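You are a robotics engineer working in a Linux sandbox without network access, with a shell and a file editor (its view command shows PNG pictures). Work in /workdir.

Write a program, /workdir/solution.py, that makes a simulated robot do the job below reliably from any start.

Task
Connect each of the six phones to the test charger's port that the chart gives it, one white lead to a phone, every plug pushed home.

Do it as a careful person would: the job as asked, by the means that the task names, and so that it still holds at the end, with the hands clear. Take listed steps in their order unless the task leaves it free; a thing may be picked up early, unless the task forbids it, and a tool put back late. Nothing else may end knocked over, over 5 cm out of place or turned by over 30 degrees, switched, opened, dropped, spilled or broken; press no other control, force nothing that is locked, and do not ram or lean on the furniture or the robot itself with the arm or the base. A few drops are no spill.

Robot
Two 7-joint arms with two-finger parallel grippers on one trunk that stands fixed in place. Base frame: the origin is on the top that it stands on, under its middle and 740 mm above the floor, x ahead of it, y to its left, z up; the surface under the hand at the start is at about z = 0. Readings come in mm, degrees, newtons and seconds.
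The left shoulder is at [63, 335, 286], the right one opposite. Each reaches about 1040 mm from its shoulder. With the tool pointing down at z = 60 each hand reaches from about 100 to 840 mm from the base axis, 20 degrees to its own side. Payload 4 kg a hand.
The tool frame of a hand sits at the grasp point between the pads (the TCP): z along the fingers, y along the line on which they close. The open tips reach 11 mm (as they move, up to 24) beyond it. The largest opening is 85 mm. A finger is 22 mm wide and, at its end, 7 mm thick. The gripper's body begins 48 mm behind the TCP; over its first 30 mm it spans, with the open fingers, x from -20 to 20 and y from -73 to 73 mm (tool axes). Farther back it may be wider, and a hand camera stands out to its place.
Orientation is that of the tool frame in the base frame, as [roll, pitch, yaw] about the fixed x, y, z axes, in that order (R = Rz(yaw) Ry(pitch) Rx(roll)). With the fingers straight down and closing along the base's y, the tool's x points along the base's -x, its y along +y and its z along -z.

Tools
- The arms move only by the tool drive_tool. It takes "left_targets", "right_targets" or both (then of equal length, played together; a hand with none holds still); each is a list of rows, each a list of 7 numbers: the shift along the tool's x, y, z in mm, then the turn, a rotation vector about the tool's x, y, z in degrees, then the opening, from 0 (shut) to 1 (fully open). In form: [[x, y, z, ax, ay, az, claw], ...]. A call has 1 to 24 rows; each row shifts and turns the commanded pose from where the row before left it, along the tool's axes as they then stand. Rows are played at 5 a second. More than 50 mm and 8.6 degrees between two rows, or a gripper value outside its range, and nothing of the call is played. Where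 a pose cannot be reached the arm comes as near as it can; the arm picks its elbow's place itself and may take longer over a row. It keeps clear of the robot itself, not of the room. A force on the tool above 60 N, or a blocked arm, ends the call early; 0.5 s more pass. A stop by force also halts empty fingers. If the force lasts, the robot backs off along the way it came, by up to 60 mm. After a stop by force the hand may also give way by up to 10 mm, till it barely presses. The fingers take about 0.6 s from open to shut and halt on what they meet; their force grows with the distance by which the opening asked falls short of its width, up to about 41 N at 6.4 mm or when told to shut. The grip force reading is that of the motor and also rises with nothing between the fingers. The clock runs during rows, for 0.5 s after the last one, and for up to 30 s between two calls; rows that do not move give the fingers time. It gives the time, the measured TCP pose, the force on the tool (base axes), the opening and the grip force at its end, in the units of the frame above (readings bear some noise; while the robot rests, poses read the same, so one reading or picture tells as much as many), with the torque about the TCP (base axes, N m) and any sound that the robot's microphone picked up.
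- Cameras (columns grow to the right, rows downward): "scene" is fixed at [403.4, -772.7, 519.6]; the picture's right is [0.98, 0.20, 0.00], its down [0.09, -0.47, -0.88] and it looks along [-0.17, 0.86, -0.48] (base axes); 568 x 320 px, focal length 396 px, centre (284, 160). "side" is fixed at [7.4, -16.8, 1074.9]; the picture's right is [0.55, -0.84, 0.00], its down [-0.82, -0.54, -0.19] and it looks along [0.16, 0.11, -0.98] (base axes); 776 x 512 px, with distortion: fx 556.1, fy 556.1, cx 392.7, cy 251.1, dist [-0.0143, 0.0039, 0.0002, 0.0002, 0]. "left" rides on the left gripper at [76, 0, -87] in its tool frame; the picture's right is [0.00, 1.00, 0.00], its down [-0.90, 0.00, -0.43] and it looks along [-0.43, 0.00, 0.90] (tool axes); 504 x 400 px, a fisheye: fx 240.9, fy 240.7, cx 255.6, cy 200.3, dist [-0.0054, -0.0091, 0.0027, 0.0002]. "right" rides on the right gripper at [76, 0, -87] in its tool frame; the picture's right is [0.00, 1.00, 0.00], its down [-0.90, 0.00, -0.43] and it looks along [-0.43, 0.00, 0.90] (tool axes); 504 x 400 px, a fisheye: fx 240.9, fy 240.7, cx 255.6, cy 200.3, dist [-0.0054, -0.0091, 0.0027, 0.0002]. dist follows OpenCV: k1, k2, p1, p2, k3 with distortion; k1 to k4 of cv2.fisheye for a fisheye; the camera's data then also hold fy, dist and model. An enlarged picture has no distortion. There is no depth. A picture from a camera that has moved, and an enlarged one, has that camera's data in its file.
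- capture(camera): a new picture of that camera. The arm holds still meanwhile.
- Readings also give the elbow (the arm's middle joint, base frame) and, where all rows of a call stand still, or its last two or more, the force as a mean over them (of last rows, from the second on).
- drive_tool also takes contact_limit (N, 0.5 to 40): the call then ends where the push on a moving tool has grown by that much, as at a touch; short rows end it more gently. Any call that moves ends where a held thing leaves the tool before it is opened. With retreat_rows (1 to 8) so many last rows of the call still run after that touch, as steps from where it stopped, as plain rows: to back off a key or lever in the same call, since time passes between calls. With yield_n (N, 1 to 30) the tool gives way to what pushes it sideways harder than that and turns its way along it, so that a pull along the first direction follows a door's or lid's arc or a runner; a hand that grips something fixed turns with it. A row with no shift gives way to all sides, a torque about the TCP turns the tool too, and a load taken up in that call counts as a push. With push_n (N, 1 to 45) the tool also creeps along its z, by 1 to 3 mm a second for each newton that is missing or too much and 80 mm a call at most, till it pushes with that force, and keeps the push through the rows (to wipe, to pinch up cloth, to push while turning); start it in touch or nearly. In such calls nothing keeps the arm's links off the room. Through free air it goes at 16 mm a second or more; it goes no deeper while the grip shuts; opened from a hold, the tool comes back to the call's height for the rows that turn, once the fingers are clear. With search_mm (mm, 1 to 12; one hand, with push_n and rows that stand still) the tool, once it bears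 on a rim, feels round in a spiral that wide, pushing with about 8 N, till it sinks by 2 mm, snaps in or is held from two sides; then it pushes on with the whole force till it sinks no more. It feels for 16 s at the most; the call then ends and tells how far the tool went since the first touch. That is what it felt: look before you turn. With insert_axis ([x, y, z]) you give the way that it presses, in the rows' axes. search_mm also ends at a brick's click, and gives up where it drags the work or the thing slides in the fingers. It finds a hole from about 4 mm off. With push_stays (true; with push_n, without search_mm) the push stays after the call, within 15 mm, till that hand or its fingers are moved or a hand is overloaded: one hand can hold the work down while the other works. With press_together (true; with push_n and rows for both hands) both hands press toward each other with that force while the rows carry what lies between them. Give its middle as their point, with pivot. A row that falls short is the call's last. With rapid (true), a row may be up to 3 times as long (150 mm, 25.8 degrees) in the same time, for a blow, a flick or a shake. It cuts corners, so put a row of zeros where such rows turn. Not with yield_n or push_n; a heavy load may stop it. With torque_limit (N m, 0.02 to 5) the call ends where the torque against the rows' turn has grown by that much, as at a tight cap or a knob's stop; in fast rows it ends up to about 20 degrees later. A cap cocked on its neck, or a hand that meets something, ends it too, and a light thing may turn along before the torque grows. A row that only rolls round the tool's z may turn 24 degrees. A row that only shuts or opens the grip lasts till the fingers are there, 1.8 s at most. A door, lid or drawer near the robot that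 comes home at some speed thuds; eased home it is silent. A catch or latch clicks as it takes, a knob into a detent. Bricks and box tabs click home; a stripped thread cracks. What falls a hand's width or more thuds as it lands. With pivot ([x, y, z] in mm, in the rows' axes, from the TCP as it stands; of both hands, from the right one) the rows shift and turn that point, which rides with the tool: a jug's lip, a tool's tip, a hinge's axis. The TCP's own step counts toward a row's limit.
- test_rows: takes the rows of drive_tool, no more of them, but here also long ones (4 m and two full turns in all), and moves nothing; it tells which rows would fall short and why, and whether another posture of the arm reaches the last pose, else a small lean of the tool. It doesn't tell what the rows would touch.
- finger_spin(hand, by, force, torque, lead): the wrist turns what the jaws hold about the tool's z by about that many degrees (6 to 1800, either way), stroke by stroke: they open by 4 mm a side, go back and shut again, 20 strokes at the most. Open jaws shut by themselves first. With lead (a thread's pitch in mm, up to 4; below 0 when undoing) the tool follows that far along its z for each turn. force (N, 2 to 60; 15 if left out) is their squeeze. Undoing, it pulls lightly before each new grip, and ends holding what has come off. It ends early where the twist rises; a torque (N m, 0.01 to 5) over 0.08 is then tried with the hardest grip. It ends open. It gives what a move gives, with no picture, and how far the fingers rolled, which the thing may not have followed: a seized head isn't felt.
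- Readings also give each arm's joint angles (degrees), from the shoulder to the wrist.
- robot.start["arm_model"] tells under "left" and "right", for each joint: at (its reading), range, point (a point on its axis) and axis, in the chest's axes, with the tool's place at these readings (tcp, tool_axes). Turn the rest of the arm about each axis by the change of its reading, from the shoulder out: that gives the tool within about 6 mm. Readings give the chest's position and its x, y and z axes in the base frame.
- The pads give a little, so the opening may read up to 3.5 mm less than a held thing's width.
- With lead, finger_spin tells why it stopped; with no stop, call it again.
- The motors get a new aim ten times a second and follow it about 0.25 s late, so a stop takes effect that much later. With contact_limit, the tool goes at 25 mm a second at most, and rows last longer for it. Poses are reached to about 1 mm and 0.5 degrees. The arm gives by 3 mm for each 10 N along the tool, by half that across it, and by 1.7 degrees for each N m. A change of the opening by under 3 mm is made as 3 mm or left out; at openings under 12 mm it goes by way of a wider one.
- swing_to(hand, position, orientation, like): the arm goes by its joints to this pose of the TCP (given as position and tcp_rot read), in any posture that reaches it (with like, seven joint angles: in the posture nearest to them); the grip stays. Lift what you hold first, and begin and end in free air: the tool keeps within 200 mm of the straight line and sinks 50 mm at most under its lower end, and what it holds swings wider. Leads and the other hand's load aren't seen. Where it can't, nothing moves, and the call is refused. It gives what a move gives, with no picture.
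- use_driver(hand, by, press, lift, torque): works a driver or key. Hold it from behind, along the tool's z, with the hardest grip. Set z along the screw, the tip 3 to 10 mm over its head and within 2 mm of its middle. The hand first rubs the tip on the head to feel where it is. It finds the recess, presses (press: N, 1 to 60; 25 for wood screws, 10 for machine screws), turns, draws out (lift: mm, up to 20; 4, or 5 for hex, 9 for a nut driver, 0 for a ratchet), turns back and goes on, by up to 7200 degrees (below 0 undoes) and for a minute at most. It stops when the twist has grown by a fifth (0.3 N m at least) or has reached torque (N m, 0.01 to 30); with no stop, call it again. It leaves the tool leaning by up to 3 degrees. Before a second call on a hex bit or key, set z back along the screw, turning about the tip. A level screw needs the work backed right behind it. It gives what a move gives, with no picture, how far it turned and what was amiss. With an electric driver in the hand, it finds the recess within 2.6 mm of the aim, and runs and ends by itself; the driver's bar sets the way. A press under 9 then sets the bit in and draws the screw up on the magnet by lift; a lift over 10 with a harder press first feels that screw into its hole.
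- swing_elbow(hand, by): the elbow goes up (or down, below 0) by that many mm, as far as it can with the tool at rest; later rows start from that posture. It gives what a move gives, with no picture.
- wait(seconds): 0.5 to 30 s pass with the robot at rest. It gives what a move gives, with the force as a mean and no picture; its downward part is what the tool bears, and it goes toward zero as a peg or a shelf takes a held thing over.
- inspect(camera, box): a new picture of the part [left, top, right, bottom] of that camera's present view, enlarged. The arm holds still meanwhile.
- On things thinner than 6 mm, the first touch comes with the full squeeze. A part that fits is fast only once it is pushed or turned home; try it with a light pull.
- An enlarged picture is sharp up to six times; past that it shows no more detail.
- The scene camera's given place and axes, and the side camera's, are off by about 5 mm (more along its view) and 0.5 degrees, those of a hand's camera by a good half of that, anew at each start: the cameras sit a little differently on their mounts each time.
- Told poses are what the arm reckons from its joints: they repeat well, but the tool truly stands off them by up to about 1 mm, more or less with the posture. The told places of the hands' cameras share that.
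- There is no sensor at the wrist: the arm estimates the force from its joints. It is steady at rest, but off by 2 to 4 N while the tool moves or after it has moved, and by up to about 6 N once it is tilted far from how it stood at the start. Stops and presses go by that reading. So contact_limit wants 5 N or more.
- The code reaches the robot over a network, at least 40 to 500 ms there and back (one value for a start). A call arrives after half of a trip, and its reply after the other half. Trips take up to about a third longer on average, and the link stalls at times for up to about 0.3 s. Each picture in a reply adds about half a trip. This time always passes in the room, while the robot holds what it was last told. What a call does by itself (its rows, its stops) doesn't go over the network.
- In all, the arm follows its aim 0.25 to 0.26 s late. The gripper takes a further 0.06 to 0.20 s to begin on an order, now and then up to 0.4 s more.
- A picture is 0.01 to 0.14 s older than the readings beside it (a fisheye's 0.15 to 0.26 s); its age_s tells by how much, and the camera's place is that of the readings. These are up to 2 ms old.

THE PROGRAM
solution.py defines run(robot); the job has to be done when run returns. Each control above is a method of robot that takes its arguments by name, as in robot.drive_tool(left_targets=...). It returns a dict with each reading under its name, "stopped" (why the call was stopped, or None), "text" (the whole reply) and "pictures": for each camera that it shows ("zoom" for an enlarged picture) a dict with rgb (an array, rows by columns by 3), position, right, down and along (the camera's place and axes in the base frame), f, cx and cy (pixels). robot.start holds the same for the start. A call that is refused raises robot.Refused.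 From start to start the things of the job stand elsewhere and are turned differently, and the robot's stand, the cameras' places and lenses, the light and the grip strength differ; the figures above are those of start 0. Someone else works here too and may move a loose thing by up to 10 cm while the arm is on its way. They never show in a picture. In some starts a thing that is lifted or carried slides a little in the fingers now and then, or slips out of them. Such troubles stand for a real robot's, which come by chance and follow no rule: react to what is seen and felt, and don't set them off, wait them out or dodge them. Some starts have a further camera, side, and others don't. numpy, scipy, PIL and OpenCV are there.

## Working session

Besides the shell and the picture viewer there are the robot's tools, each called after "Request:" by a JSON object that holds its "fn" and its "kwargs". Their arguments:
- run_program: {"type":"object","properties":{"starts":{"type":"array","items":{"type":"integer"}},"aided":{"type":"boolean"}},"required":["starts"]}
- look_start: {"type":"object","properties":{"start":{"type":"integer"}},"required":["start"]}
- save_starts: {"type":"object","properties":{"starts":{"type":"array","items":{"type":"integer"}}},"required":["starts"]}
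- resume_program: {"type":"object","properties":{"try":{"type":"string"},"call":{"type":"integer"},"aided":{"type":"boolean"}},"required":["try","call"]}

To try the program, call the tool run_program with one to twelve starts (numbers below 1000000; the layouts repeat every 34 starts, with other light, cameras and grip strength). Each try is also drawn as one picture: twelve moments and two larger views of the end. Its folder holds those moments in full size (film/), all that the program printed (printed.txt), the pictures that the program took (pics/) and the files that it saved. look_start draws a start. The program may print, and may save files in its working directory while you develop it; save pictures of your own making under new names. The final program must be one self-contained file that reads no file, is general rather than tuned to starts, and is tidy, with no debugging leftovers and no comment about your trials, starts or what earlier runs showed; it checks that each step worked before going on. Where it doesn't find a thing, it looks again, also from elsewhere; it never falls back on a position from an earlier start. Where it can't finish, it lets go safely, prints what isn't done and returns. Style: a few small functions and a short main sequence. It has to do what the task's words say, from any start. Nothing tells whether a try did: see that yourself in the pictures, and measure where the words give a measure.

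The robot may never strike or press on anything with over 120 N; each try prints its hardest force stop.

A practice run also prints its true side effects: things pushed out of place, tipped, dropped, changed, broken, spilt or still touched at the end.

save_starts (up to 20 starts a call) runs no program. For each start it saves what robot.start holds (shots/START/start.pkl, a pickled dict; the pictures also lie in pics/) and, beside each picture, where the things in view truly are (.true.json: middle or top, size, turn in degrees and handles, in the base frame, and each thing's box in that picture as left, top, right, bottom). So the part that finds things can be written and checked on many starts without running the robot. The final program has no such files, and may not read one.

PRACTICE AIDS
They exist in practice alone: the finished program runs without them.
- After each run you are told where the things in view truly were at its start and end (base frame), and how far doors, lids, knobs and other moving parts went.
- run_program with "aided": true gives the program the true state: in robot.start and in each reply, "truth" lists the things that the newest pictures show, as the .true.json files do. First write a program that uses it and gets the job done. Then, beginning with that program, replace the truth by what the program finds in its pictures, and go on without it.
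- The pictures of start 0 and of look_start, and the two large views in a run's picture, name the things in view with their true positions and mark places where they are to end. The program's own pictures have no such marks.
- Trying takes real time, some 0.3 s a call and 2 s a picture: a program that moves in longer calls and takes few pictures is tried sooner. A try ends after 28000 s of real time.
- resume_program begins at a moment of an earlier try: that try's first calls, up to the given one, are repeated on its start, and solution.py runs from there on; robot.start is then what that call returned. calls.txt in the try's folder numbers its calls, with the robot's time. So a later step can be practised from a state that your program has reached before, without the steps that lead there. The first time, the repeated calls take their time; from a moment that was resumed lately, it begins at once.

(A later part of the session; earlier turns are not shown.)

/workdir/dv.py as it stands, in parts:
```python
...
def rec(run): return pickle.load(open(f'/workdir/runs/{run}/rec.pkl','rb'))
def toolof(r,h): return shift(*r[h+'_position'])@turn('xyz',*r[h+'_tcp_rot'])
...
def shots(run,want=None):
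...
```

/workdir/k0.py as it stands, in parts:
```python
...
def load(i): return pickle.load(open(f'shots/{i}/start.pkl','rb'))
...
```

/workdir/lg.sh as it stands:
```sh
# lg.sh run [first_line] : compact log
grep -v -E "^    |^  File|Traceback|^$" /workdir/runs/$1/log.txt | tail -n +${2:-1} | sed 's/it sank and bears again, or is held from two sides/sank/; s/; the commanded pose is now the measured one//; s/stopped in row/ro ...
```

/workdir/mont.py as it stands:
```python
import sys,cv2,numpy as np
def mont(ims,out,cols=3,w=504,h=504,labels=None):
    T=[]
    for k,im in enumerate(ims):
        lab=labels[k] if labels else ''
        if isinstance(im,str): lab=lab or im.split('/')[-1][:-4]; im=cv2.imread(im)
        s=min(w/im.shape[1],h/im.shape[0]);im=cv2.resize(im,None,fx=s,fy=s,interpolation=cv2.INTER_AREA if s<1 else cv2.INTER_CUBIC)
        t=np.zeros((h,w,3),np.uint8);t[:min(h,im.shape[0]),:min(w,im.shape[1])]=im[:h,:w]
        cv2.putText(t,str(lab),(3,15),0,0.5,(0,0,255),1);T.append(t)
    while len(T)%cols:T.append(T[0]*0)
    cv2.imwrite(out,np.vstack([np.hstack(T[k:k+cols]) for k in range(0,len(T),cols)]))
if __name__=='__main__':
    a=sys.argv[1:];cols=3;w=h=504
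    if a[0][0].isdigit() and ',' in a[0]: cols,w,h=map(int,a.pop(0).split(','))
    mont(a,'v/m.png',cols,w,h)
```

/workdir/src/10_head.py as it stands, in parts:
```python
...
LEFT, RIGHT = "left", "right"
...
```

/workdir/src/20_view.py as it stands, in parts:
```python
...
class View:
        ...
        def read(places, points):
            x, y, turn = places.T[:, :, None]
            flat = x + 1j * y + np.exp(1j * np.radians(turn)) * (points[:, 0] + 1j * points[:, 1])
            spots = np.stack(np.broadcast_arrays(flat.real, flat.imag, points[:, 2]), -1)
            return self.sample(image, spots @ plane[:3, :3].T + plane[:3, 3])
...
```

View /workdir/v/m.png

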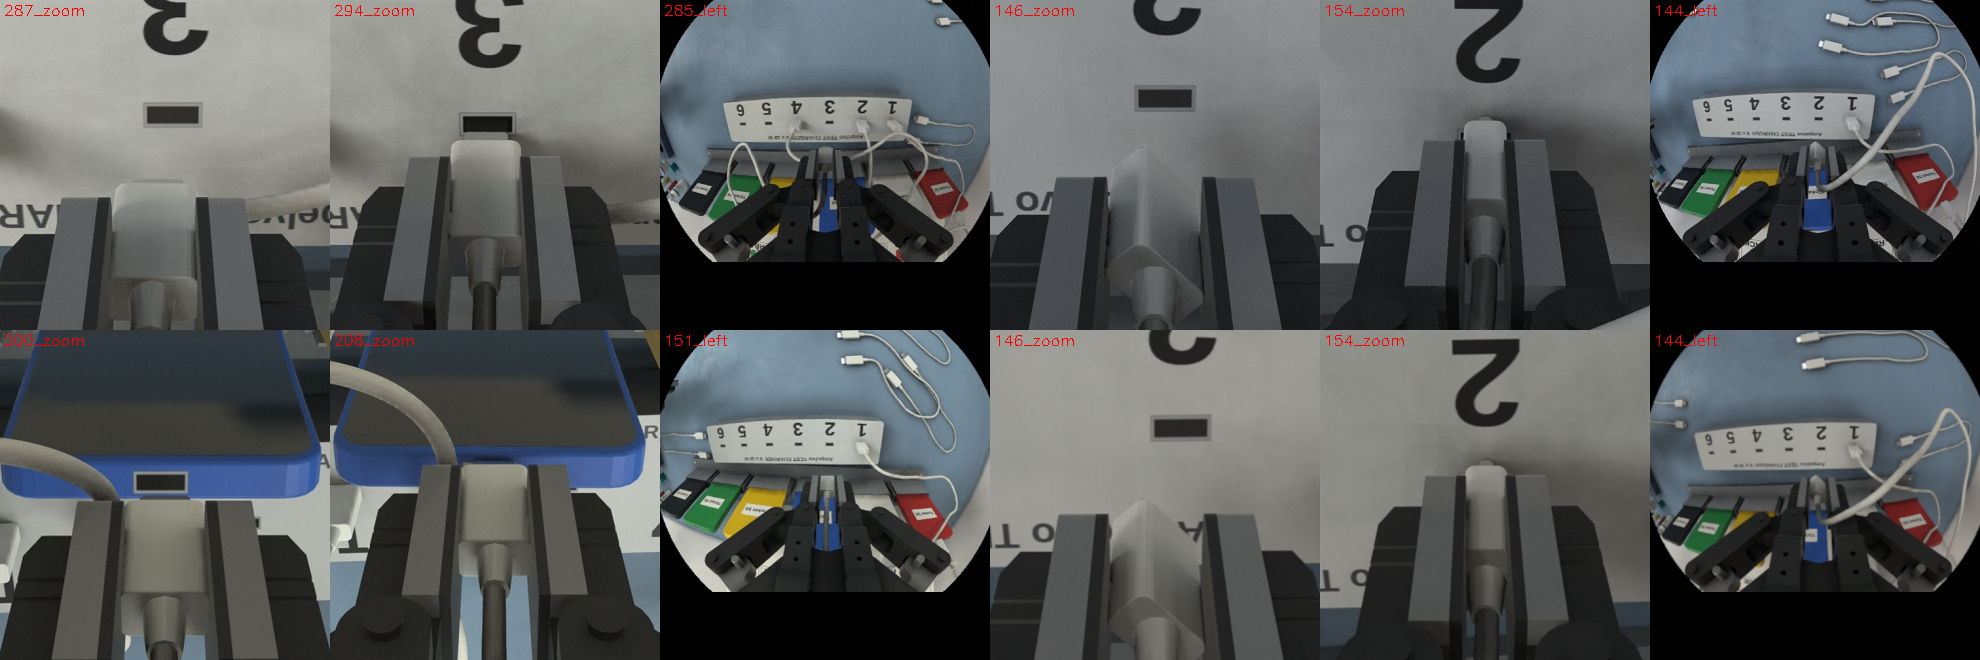

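```bash
cd /workdir && for s in 5 8 10; do echo "== $s"; bash lg.sh 019_start$s 1 130 | grep -E "closed|hanging|held by"; done; for s in 0 1 2 3 4 5 6 7 8 9 10 11; do echo -n "$s: "; grep -A1 hanging runs/019_start$s/log.txt | grep closed | awk '{printf $5" "}'; ls runs/019_start$s/pics/*side.png 2>/dev/null | wc -l; done; python3 - <<'E'
import cv2,glob
from mont import mont
fs=sorted(glob.glob('runs/019_start6/pics/*side.png'))[1:]
ims=[cv2.imread(f) for f in fs]
import json;print(json.load(open(fs[0][:-3]+'json')))
mont(ims,'v/m.png',3,640,430)
E
```

```text
== 5
 19    52 closed right [12.9]
 25    74 held by right [-0.09 0.00 2.6] 0.55
 27    78 closed left [12.9]
 38   108 hanging at [0.25 3.4 0.93] 0.63 [0.35 0.35 -100.0]
 40   112 closed right [7.8]
 52   132 held by right [-0.17 -2.1 -1.8] 0.44
 54   136 closed left [12.9]
 76   182 closed right [12.9]
 83   203 held by right [0.00 0.65 2.7] 0.48
 85   207 closed left [12.9]
 95   232 hanging at [6.2 -10.0 0.93] 0.56 [3.5 -4.0 -99.9]
 97   236 closed right [14.4]
110   259 held by right [-1.38 0.19 -0.17] 0.42
112   263 closed left [14.4]
== 8
 20    51 closed right [13.0]
 26    74 held by right [-0.78 -0.46 1.04] 0.52
 28    78 closed left [13.0]
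 39   108 hanging at [1.9 4.3 1.30] 0.67 [3.3 -3.7 -99.9]
 41   112 closed right [7.6]
 54   133 held by right [0.35 -1.9 -2.0] 0.43
 56   136 closed left [13.0]
 78   182 closed right [13.3]
 85   202 held by right [-0.43 0.28 1.04] 0.50
 87   205 closed left [13.3]
 97   230 hanging at [10.1 -12.9 4.2] 0.57 [7.4 -9.3 -99.3]
 99   234 closed right [14.4]
112   256 held by right [1.7 -0.83 -0.69] 0.42
114   260 closed left [14.4]
== 10
 19    58 closed right [13.3]
 27    87 held by right [1.12 0.09 0.52] 0.62
 29    93 closed left [13.0]
 40   126 hanging at [-1.08 8.5 -1.20] 0.68 [0.17 -0.00 -100.0]
 42   131 closed right [7.6]
 55   156 held by right [-0.17 -1.9 0.43] 0.42
 57   162 closed left [13.3]
 81   219 closed right [13.3]
 88   240 held by right [0.86 0.09 -0.17] 0.56
 90   246 closed left [13.0]
100   274 hanging at [3.6 -6.1 -3.8] 0.42 [0.00 -0.17 -100.0]
102   279 closed right [15.1]
0: [7.7] [7.7] [7.7] [7.7] 4
1: 1
2: [7.6] [7.6] [7.6] 4
3: [7.7] [7.7] [7.7] 4
4: [7.6] [7.6] [7.6] [7.6] 4
5: [7.8] [14.4] 2
6: [7.5] [7.5] [7.5] [7.5] [7.5] [7.5] 7
7: [7.2] [7.2] [7.7] 3
8: [7.6] [14.4] 2
9: [7.7] 2
10: [7.6] [15.1] 2
11: [7.6] [7.6] 3
{'position': [-73.7, 105.5, 978.0], 'right': [-0.2282, -0.9736, 0.0], 'down': [-0.9189, 0.2154, -0.3305], 'along': [0.3218, -0.0754, -0.9438], 'f': 551.3, 'cx': 392.7, 'cy': 251.1, 'fy': 551.4, 'dist': [-0.0143, 0.0039, 0.0002, 0.0002, 0], 'model': 'radial', 'age_s': 0.04}
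```

View /workdir/v/m.png

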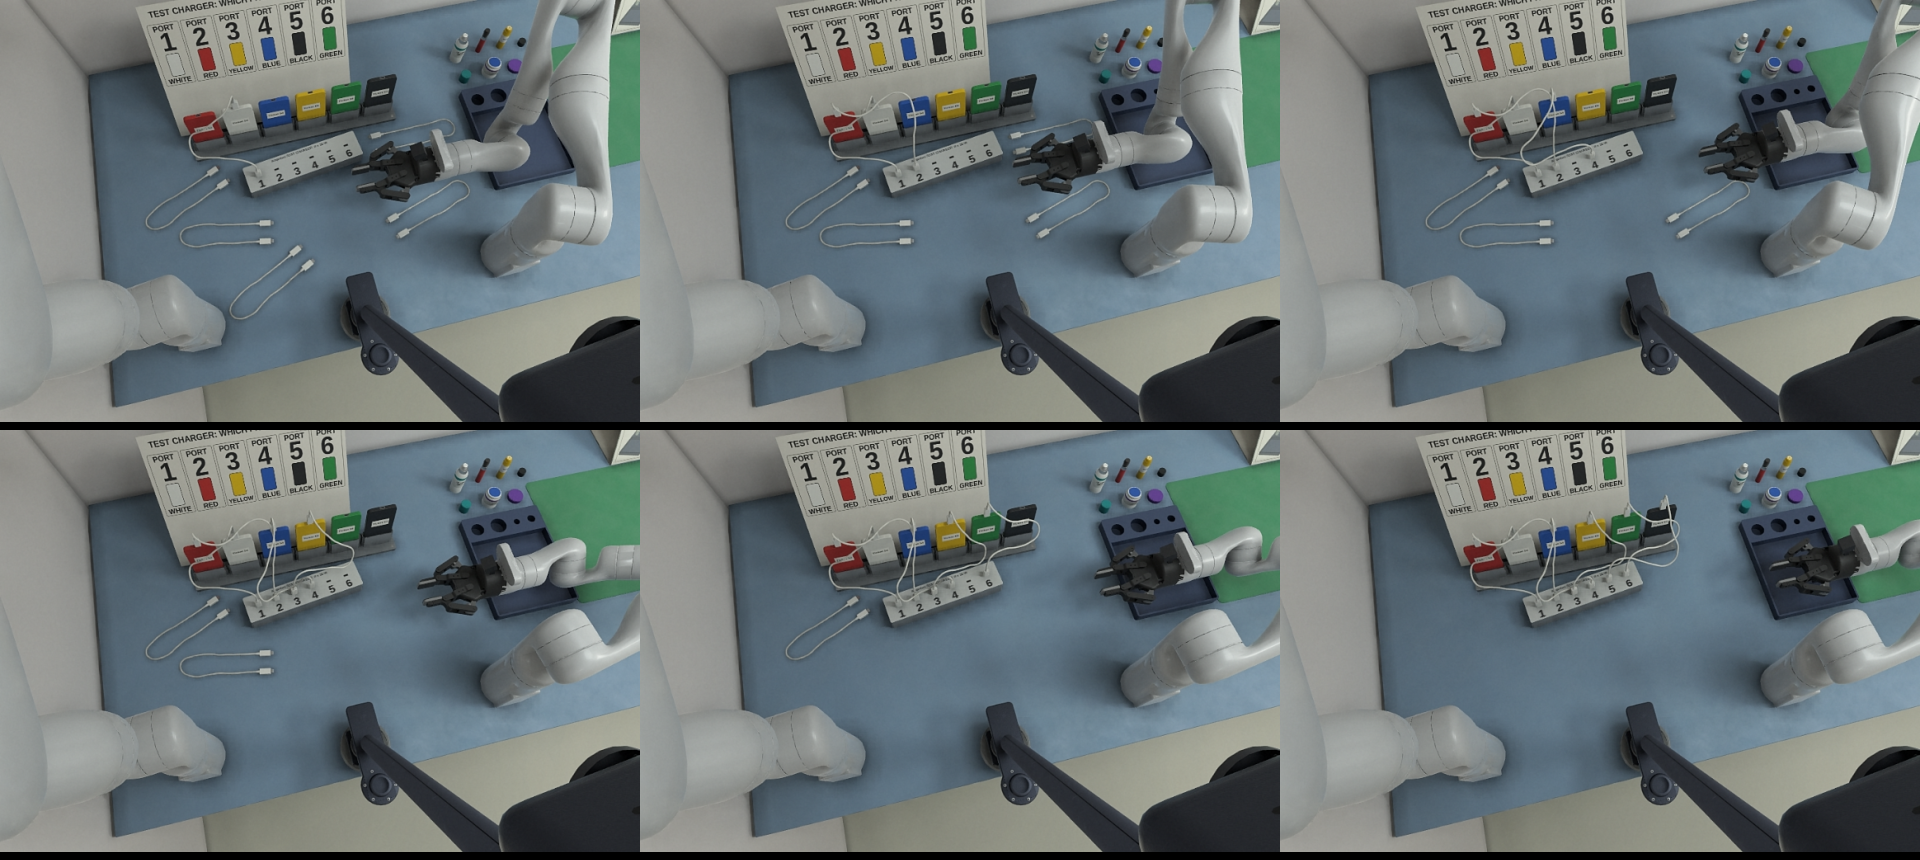

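```bash
cd /workdir && python3 - <<'E'
exec(open('dv.py').read())
R=rec('019_start5')
for r in R:
    if r['n'] in (18,94): print(r['name'],json.dumps(r.get('truth'))[:900])
E
cat runs/019_start5/log.txt | sed -n 18,40p | cut -c1-200
```

```text
drive_tool [{"name": "white charging lead", "centre": [226.0, 240.0, 3.0], "corners": [[198.0, 306.0, 5.0], [216.0, 160.0, 4.0], [255.0, 147.0, 4.0], [230.0, 315.0, 3.0]], "top_z": 5.0}, {"name": "charging lead plug", "centre": [210.0, 144.0, 4.0], "size": [13.0, 8.0, 38.0], "yaw": -19.0, "tilt": 90, "foot_top_z": [0.0, 8.0]}, {"name": "charging lead plug", "centre": [250.0, 130.0, 4.0], "size": [13.0, 8.0, 38.0], "yaw": -19.0, "tilt": 90, "foot_top_z": [0.0, 8.0]}, {"name": "white charging lead", "centre": [172.0, 313.0, 2.0], "corners": [[146.0, 384.0, 2.0], [165.0, 220.0, 4.0], [207.0, 227.0, 4.0], [174.0, 389.0, 2.0]], "top_z": 4.0}, {"name": "charging lead plug", "centre": [168.0, 203.0, 4.0], "size": [13.0, 8.0, 38.0], "yaw": 9.0, "tilt": 90, "foot_top_z": [0.0, 8.0]}, {"name": "charging lead plug", "centre": [210.0, 210.0, 4.0], "size": [13.0, 8.0, 38.0], "yaw": 9.0, "tilt": 90, "foot_top_z"
wait [{"name": "white charging lead", "centre": [226.0, 240.0, 3.0], "corners": [[198.0, 306.0, 5.0], [216.0, 160.0, 4.0], [255.0, 147.0, 4.0], [230.0, 315.0, 3.0]], "top_z": 5.0}, {"name": "charging lead plug", "centre": [210.0, 144.0, 4.0], "size": [13.0, 8.0, 38.0], "yaw": -19.0, "tilt": 90, "foot_top_z": [0.0, 8.0]}, {"name": "charging lead plug", "centre": [250.0, 130.0, 4.0], "size": [13.0, 8.0, 38.0], "yaw": -19.0, "tilt": 90, "foot_top_z": [0.0, 8.0]}, {"name": "white charging lead", "centre": [172.0, 313.0, 2.0], "corners": [[146.0, 384.0, 2.0], [165.0, 220.0, 4.0], [207.0, 227.0, 4.0], [174.0, 389.0, 2.0]], "top_z": 4.0}, {"name":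 "charging lead plug", "centre": [168.0, 203.0, 4.0], "size": [13.0, 8.0, 38.0], "yaw": 9.0, "tilt": 90, "foot_top_z": [0.0, 8.0]}, {"name": "charging lead plug", "centre": [210.0, 210.0, 4.0], "size": [13.0, 8.0, 38.0], "yaw": 9.0, "tilt": 90, "foot_top_z"
 58   141 charger [333.9 38.5 -5.5] 1.63
 60   142 socket [343.2 144.5 38.5] 2.00 held 2.87 -0.37 1.16
 62   144 touch [-0.46 0.32 -5.6]
 63   146   ! drive_tool  heard: snap
 63   146 pushed 14 [-0.51 0.02 -1.12] True None
 70   165 plugs right ([316.1 -193.7 123.1 0.93] [351.0 -170.6 122.7 0.92] [119.5 -106.9 59.1 0.91] [83.7 -85.3 60.0 0.88])
 73   176 pick [316.1 -193.7 123.1 0.93] ([316.5 -193.6 123.6 0.95])
 76   182 closed right [12.9]
 83   203 held by right [0.00 0.65 2.7] 0.48
 85   207 closed left [12.9]
 95   232 hanging at [6.2 -10.0 0.93] 0.56 [3.5 -4.0 -99.9]
 97   236 closed right [14.4]
100   239 socket [417.0 245.2 146.5] 2.39 held 1.07 3.04 1.30
102   242 touch [0.87 -0.24 -6.2]
103   243 pushed 14 [1.7 -0.04 -2.5] False None
104   244   ! drive_tool  heard: snap
104   244 pushed 20 [1.6 -0.04 -0.86] True None
110   259 held by right [-1.38 0.19 -0.17] 0.42
112   263 closed left [14.4]
116   269 charger [334.1 38.5 -5.7] 1.66
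118   270 socket [339.1 102.5 38.5] 1.84 held -0.39 -1.11 0.32
120   273 touch [-0.24 0.48 -6.1]
121   274 pushed 14 [-0.45 0.40 -6.0] False None
```

```bash
cd /workdir && cat >> dv.py <<'E'
def logn(run,word):
    return [(int(l.split()[0]),l.strip()) for l in open(f'/workdir/runs/{run}/log.txt') if word in l and l.split()[0].isdigit()]
def at(R,n): return next(r for r in R if r['n']==n)
def tplugs(r): return [t for t in r.get('truth') or [] if 'plug' in t['name']]
def tleads(r): return [t for t in r.get('truth') or [] if 'plug' not in t['name']]
def nearest(r,p): return min(tplugs(r),key=lambda t:np.linalg.norm(np.array(t['centre'])-p[:3]))
E
cat > a1.py <<'E'
exec(open('dv.py').read())
import re
for run in sys.argv[1:]:
    R=rec(run)
    picks=logn(run,' pick ');
    for n,l in logn(run,'hanging at'):
        pn,pl=[p for p in picks if p[0]<n][-1]
        x,y,a,_=map(float,re.findall(r'\[(.*?)\]',pl)[0].split())
        P=sorted(tplugs(at(R,pn)),key=lambda t:np.hypot(t['centre'][0]-x,t['centre'][1]-y))
        d=np.array(P[1]['centre'][:2])-[x,y];side=-np.sin(np.radians(a))*d[0]+np.cos(np.radians(a))*d[1]
        r=at(R,n+2);T=toolof(r,'right');b=nearest(at(R,n),T[:3,3]);b2=nearest(r,T[:3,3])
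        print(run[-2:],n,'partner %+.0f'%side,l.split('at ')[1],'| B yaw',b['yaw'],'tilt',b['tilt'],'after',b2['yaw'],b2['tilt'],'open',r['right_opening'],(np.linalg.inv(T)@[*b2['centre'],1])[:3].round())
E
python3 a1.py 019_start{0,2,3,4,5,6,7,8,9,10,11}
```

```text
t0 39 partner +42 [2.2 18.3 0.09] 0.59 [1.05 -0.87 -100.0] | B yaw 72.0 tilt 2 after 90.0 2 open 7.7 [16. -1. 13.]
t0 100 partner +168 [2.2 -5.1 -0.56] 0.58 [4.9 -5.7 -99.7] | B yaw 89.0 tilt 1 after 89.0 1 open 7.7 [-59.  67. 103.]
t0 159 partner +43 [4.2 14.4 0.46] 0.71 [12.6 -18.5 -97.5] | B yaw 73.0 tilt 2 after 91.0 2 open 7.7 [15. -0. 16.]
t0 219 partner +43 [1.33 8.2 6.3] 0.64 [12.6 -18.5 -97.5] | B yaw -95.0 tilt 11 after -89.0 11 open 7.7 [15. -0. 14.]
t2 40 partner +42 [4.7 21.1 -4.1] 0.61 [6.3 -7.3 -99.5] | B yaw 59.0 tilt 2 after 91.0 1 open 7.6 [18. -1. 11.]
t2 98 partner -33 [6.3 -5.3 -0.93] 0.58 [9.4 -13.5 -98.6] | B yaw 91.0 tilt 1 after 91.0 1 open 7.6 [-58.  82. 107.]
t2 158 partner +42 [4.2 18.6 1.48] 0.59 [15.9 -27.9 -94.7] | B yaw -112.0 tilt 2 after -89.0 3 open 7.6 [19. -1. 11.]
t3 40 partner -42 [5.2 -2.0 1.20] 0.62 [0.34 -0.36 -100.0] | B yaw 106.0 tilt 1 after 90.0 0 open 7.7 [16. -1. 13.]
t3 101 partner +42 [1.7 -2.9 -1.39] 0.69 [0.00 0.00 -100.0] | B yaw 98.0 tilt 1 after 90.0 0 open 7.7 [15. -1. 12.]
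t3 161 partner +30 [2.7 -5.6 0.83] 0.75 [-0.17 0.35 -100.0] | B yaw 101.0 tilt 1 after 101.0 1 open 7.7 [-60.  91. 146.]
t4 38 partner -42 [-2.2 5.1 -1.8] 0.71 [-0.17 -0.17 -100.0] | B yaw 89.0 tilt 1 after 90.0 1 open 7.6 [17. -0. 12.]
t4 98 partner +43 [-0.33 12.9 -0.28] 0.71 [-0.17 0.00 -100.0] | B yaw 87.0 tilt 2 after 90.0 2 open 7.6 [16.  0. 11.]
t4 157 partner -91 [0.83 -0.19 -1.30] 0.66 [6.8 -8.0 -99.4] | B yaw 89.0 tilt 3 after 89.0 3 open 7.6 [-58. 107. 141.]
t4 222 partner +45 [2.0 16.0 5.6] 0.69 [8.4 -10.4 -99.1] | B yaw -107.0 tilt 2 after -89.0 1 open 7.6 [17. -0. 11.]
t5 38 partner -41 [0.25 3.4 0.93] 0.63 [0.35 0.35 -100.0] | B yaw 91.0 tilt 1 after 91.0 1 open 7.8 [15. -0. 12.]
t5 95 partner +135 [6.2 -10.0 0.93] 0.56 [3.5 -4.0 -99.9] | B yaw -19.0 tilt 90 after -19.0 90 open 14.4 [-108.  -21.   93.]
t6 39 partner -42 [-0.67 17.9 -1.9] 0.60 [0.17 -0.00 -100.0] | B yaw 63.0 tilt 1 after 90.0 1 open 7.5 [19.  0. 10.]
t6 98 partner +42 [3.1 14.3 6.4] 0.65 [2.7 -2.8 -99.9] | B yaw -104.0 tilt 2 after -91.0 2 open 7.5 [17. -0. 13.]
t6 155 partner +206 [5.2 -5.5 -0.09] 0.62 [10.4 -14.2 -98.4] | B yaw 17.0 tilt 90 after 17.0 90 open 7.5 [-107.  -75.  -88.]
t6 213 partner +42 [4.1 20.0 -2.4] 0.68 [12.3 -18.2 -97.6] | B yaw 60.0 tilt 2 after 89.0 2 open 7.5 [18.  0. 15.]
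t6 275 partner +43 [5.2 17.0 3.3] 0.69 [17.8 -33.1 -92.7] | B yaw -121.0 tilt 2 after -90.0 2 open 7.5 [17.  0. 14.]
t6 335 partner +42 [6.6 16.6 2.2] 0.73 [21.1 -45.1 -86.8] | B yaw -124.0 tilt 2 after -89.0 0 open 7.5 [16. -0. 13.]
t7 40 partner -43 [-0.25 9.9 -3.4] 0.70 [5.1 -5.4 -99.7] | B yaw 88.0 tilt 1 after 90.0 1 open 7.2 [20.  0.  7.]
t7 101 partner +42 [4.0 25.7 -2.2] 0.63 [8.6 -11.4 -99.0] | B yaw 69.0 tilt 2 after 90.0 3 open 7.2 [23. -1.  6.]
t7 160 partner +14 [5.3 2.8 -2.8] 0.61 [15.9 -25.8 -95.3] | B yaw 93.0 tilt 0 after 93.0 0 open 7.7 [-57. 117. 139.]
t8 39 partner -41 [1.9 4.3 1.30] 0.67 [3.3 -3.7 -99.9] | B yaw 87.0 tilt 1 after 90.0 1 open 7.6 [16.  0. 13.]
t8 97 partner +117 [10.1 -12.9 4.2] 0.57 [7.4 -9.3 -99.3] | B yaw 7.0 tilt 90 after 7.0 90 open 14.4 [-110.  -22.   75.]
t9 39 partner +43 [2.2 23.1 -4.6] 0.60 [4.5 -4.7 -99.8] | B yaw 63.0 tilt 2 after 90.0 3 open 7.7 [18. -0. 12.]
10 40 partner -41 [-1.08 8.5 -1.20] 0.68 [0.17 -0.00 -100.0] | B yaw 79.0 tilt 4 after 90.0 4 open 7.6 [16.  0. 12.]
10 100 partner +279 [3.6 -6.1 -3.8] 0.42 [0.00 -0.17 -100.0] | B yaw 87.0 tilt 2 after 87.0 2 open 15.1 [-56. 119. 106.]
11 40 partner -41 [-4.2 -2.4 -3.8] 0.61 [-0.17 0.17 -100.0] | B yaw 68.0 tilt 7 after 91.0 7 open 7.6 [17.  3. 14.]
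11 100 partner -42 [-1.42 -6.5 -1.8] 0.70 [0.17 0.00 -100.0] | B yaw 97.0 tilt 2 after 89.0 2 open 7.6 [17.  2. 12.]
```

```bash
cd /workdir && python3 - <<'E'
exec(open('dv.py').read())
ims=[]
for run,n in (('019_start5',95),('019_start8',97),('019_start10',100),('019_start6',155)):
    for v in shots(run,lambda r:n-4<=r['n']<=n): ims.append(v.file)
    for v in shots(run,lambda r:n+13<=r['n']<=n+15): ims.append(v.file)
    while len(ims)%4: ims.append(np.zeros((10,10,3),np.uint8))
mont(ims,'v/m.png',4,400,400)
E
```

```text
(no output)
```

View /workdir/v/m.png

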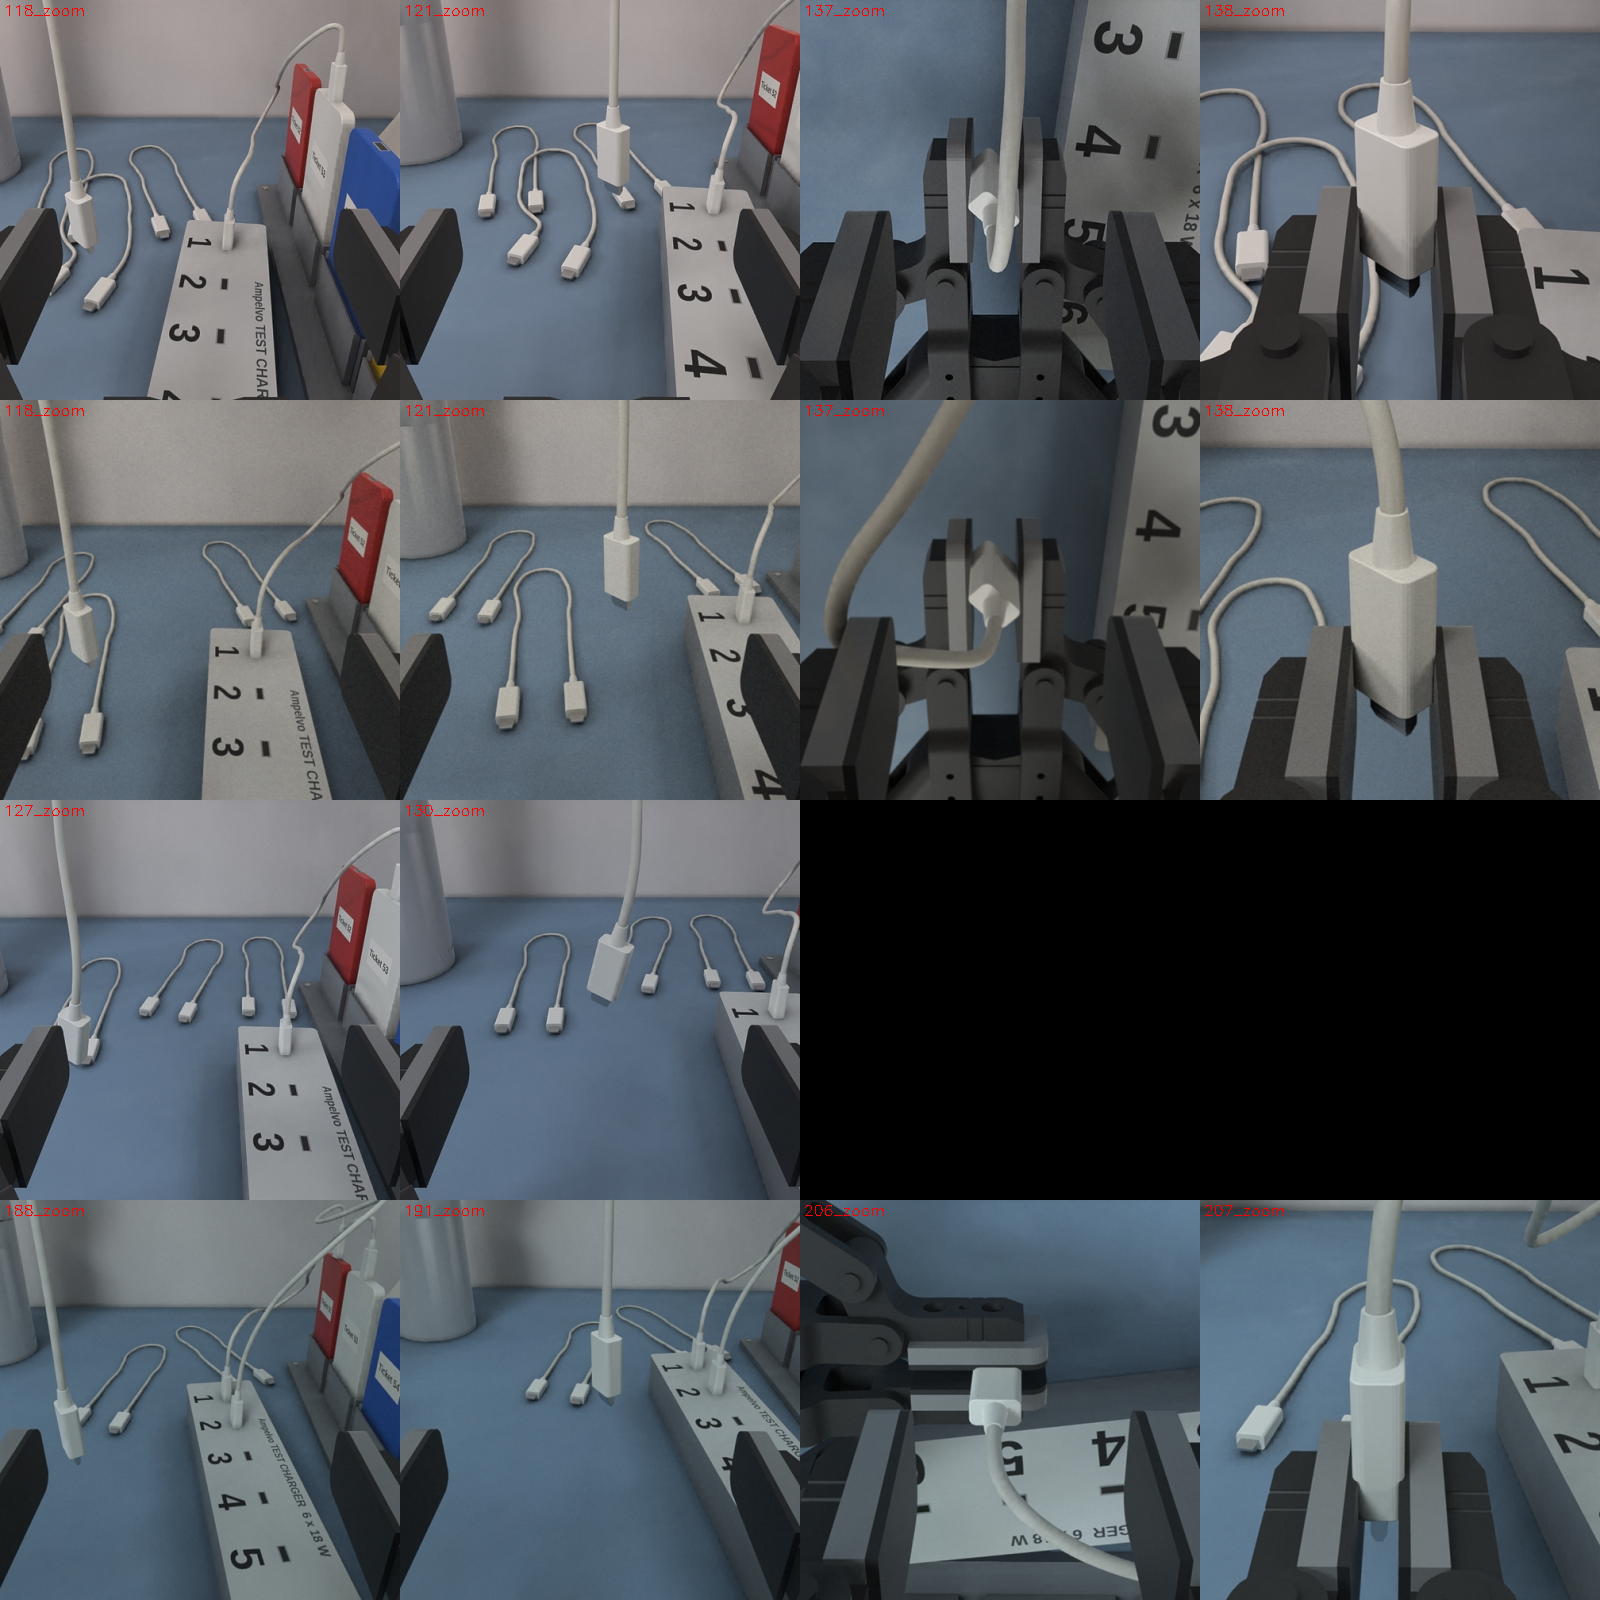

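```bash
cd /workdir
bash lg.sh 019_start3 1 200 | tail -n 22 | grep -v -E "closed"; bash lg.sh 019_start2 1 200 | grep -E "plugs|pick"; bash lg.sh 019_start9 1 200 | grep -E "plugs|pick"; python3 - <<'E'
exec(open('dv.py').read())
ims=[]
for run,ns in (('019_start0',[224]),('019_start2',[194,197]),('019_start9',[77]),('019_start3',[265,268,200,201,202,203,204,205,206])):
    for v in shots(run,ns): ims.append(v.file)
mont(ims[:8],'v/m.png',4,500,400)
E
```

```text
187   478   !  heard: snap
187   478 pushed 14 [0.48 0.17 0.50] True None
196   507 plugs right ()
199   520 plugs right ()
203   532 plugs left ([227.9 564.8 -111.6 0.95] [188.6 579.6 -111.6 0.93] [168.3 511.1 -64.0 0.93] [130.7 492.6 -64.0 0.91] [384.3 614.8 -56.9 0.89] [419.7 637.2 -56.4 0.82])
206   552 pick [188.6 579.6 -111.6 0.93] ([189.2 577.2 -110.7 0.97])
219   606 plugs right ()
222   619 plugs right ()
226   631 plugs left ([167.9 511.2 -63.6 0.93] [130.0 492.9 -64.4 0.92] [383.9 614.9 -56.9 0.89] [419.4 637.1 -56.4 0.83])
229   647 pick [383.9 614.9 -56.9 0.89] ([384.4 613.9 -56.9 0.93])
242   688 plugs right ()
245   701 plugs right ()
249   713 plugs left ([168.5 511.0 -64.0 0.93] [131.1 492.6 -64.0 0.90])
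252   727 pick [168.5 511.0 -64.0 0.93] ([169.3 509.3 -63.6 0.97])
265   780 plugs right ()
268   793 plugs right ()
272   805 plugs left ()
Trouble: no lead was found
272   805 END real 1470.44
 15    38 plugs right ([230.3 -113.7 92.9 0.92] [128.6 -76.4 120.4 0.91] [187.8 -115.8 92.4 0.90] [93.7 -100.2 122.2 0.90] [373.7 -199.1 101.3 0.88] [414.7 -191.0 100.4 0.85])
 18    46 pick [230.3 -113.7 92.9 0.92] ([230.7 -113.3 92.9 0.95])
 73   169 plugs right ([373.8 -198.7 100.9 0.88] [415.0 -191.5 100.0 0.84])
 76   179 pick [373.8 -198.7 100.9 0.88] ([374.5 -199.2 102.2 0.92])
130   292 plugs right ()
134   305 plugs right ([263.1 144.1 -98.7 0.93] [307.2 171.6 -88.4 0.92] [348.3 168.2 -84.0 0.91] [126.0 64.7 -66.7 0.90] [222.2 147.8 -101.3 0.86] [129.4 -43.7 -112.4 0.78])
137   312 pick [222.2 147.8 -101.3 0.86] ([222.5 147.3 -102.7 0.86])
191   430 plugs right ()
194   441 plugs right ([307.3 171.8 -88.0 0.92] [253.5 165.1 -36.0 0.92] [238.2 149.2 -50.2 0.91] [348.4 168.2 -84.0 0.91] [126.1 64.0 -66.7 0.90])
197   449 pick [238.2 149.2 -50.2 0.91] ([239.1 148.4 -49.8 0.93])
 14    41 plugs right ([208.4 -91.8 73.3 0.90] [168.5 -77.6 68.0 0.89] [81.0 -138.9 106.7 0.88] [380.8 -224.0 86.7 0.88] [124.3 -132.8 108.0 0.86] [422.8 -227.4 85.8 0.83])
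 17    51 pick [208.4 -91.8 73.3 0.90] ([208.3 -90.0 72.4 0.95])
 73   191 plugs right ([381.5 -224.0 86.7 0.88] [423.3 -227.5 85.8 0.83] [191.4 -35.4 -96.4 0.77])
 77   205 pick [191.4 -35.4 -96.4 0.77] ([190.8 -34.7 -97.3 0.81])
```

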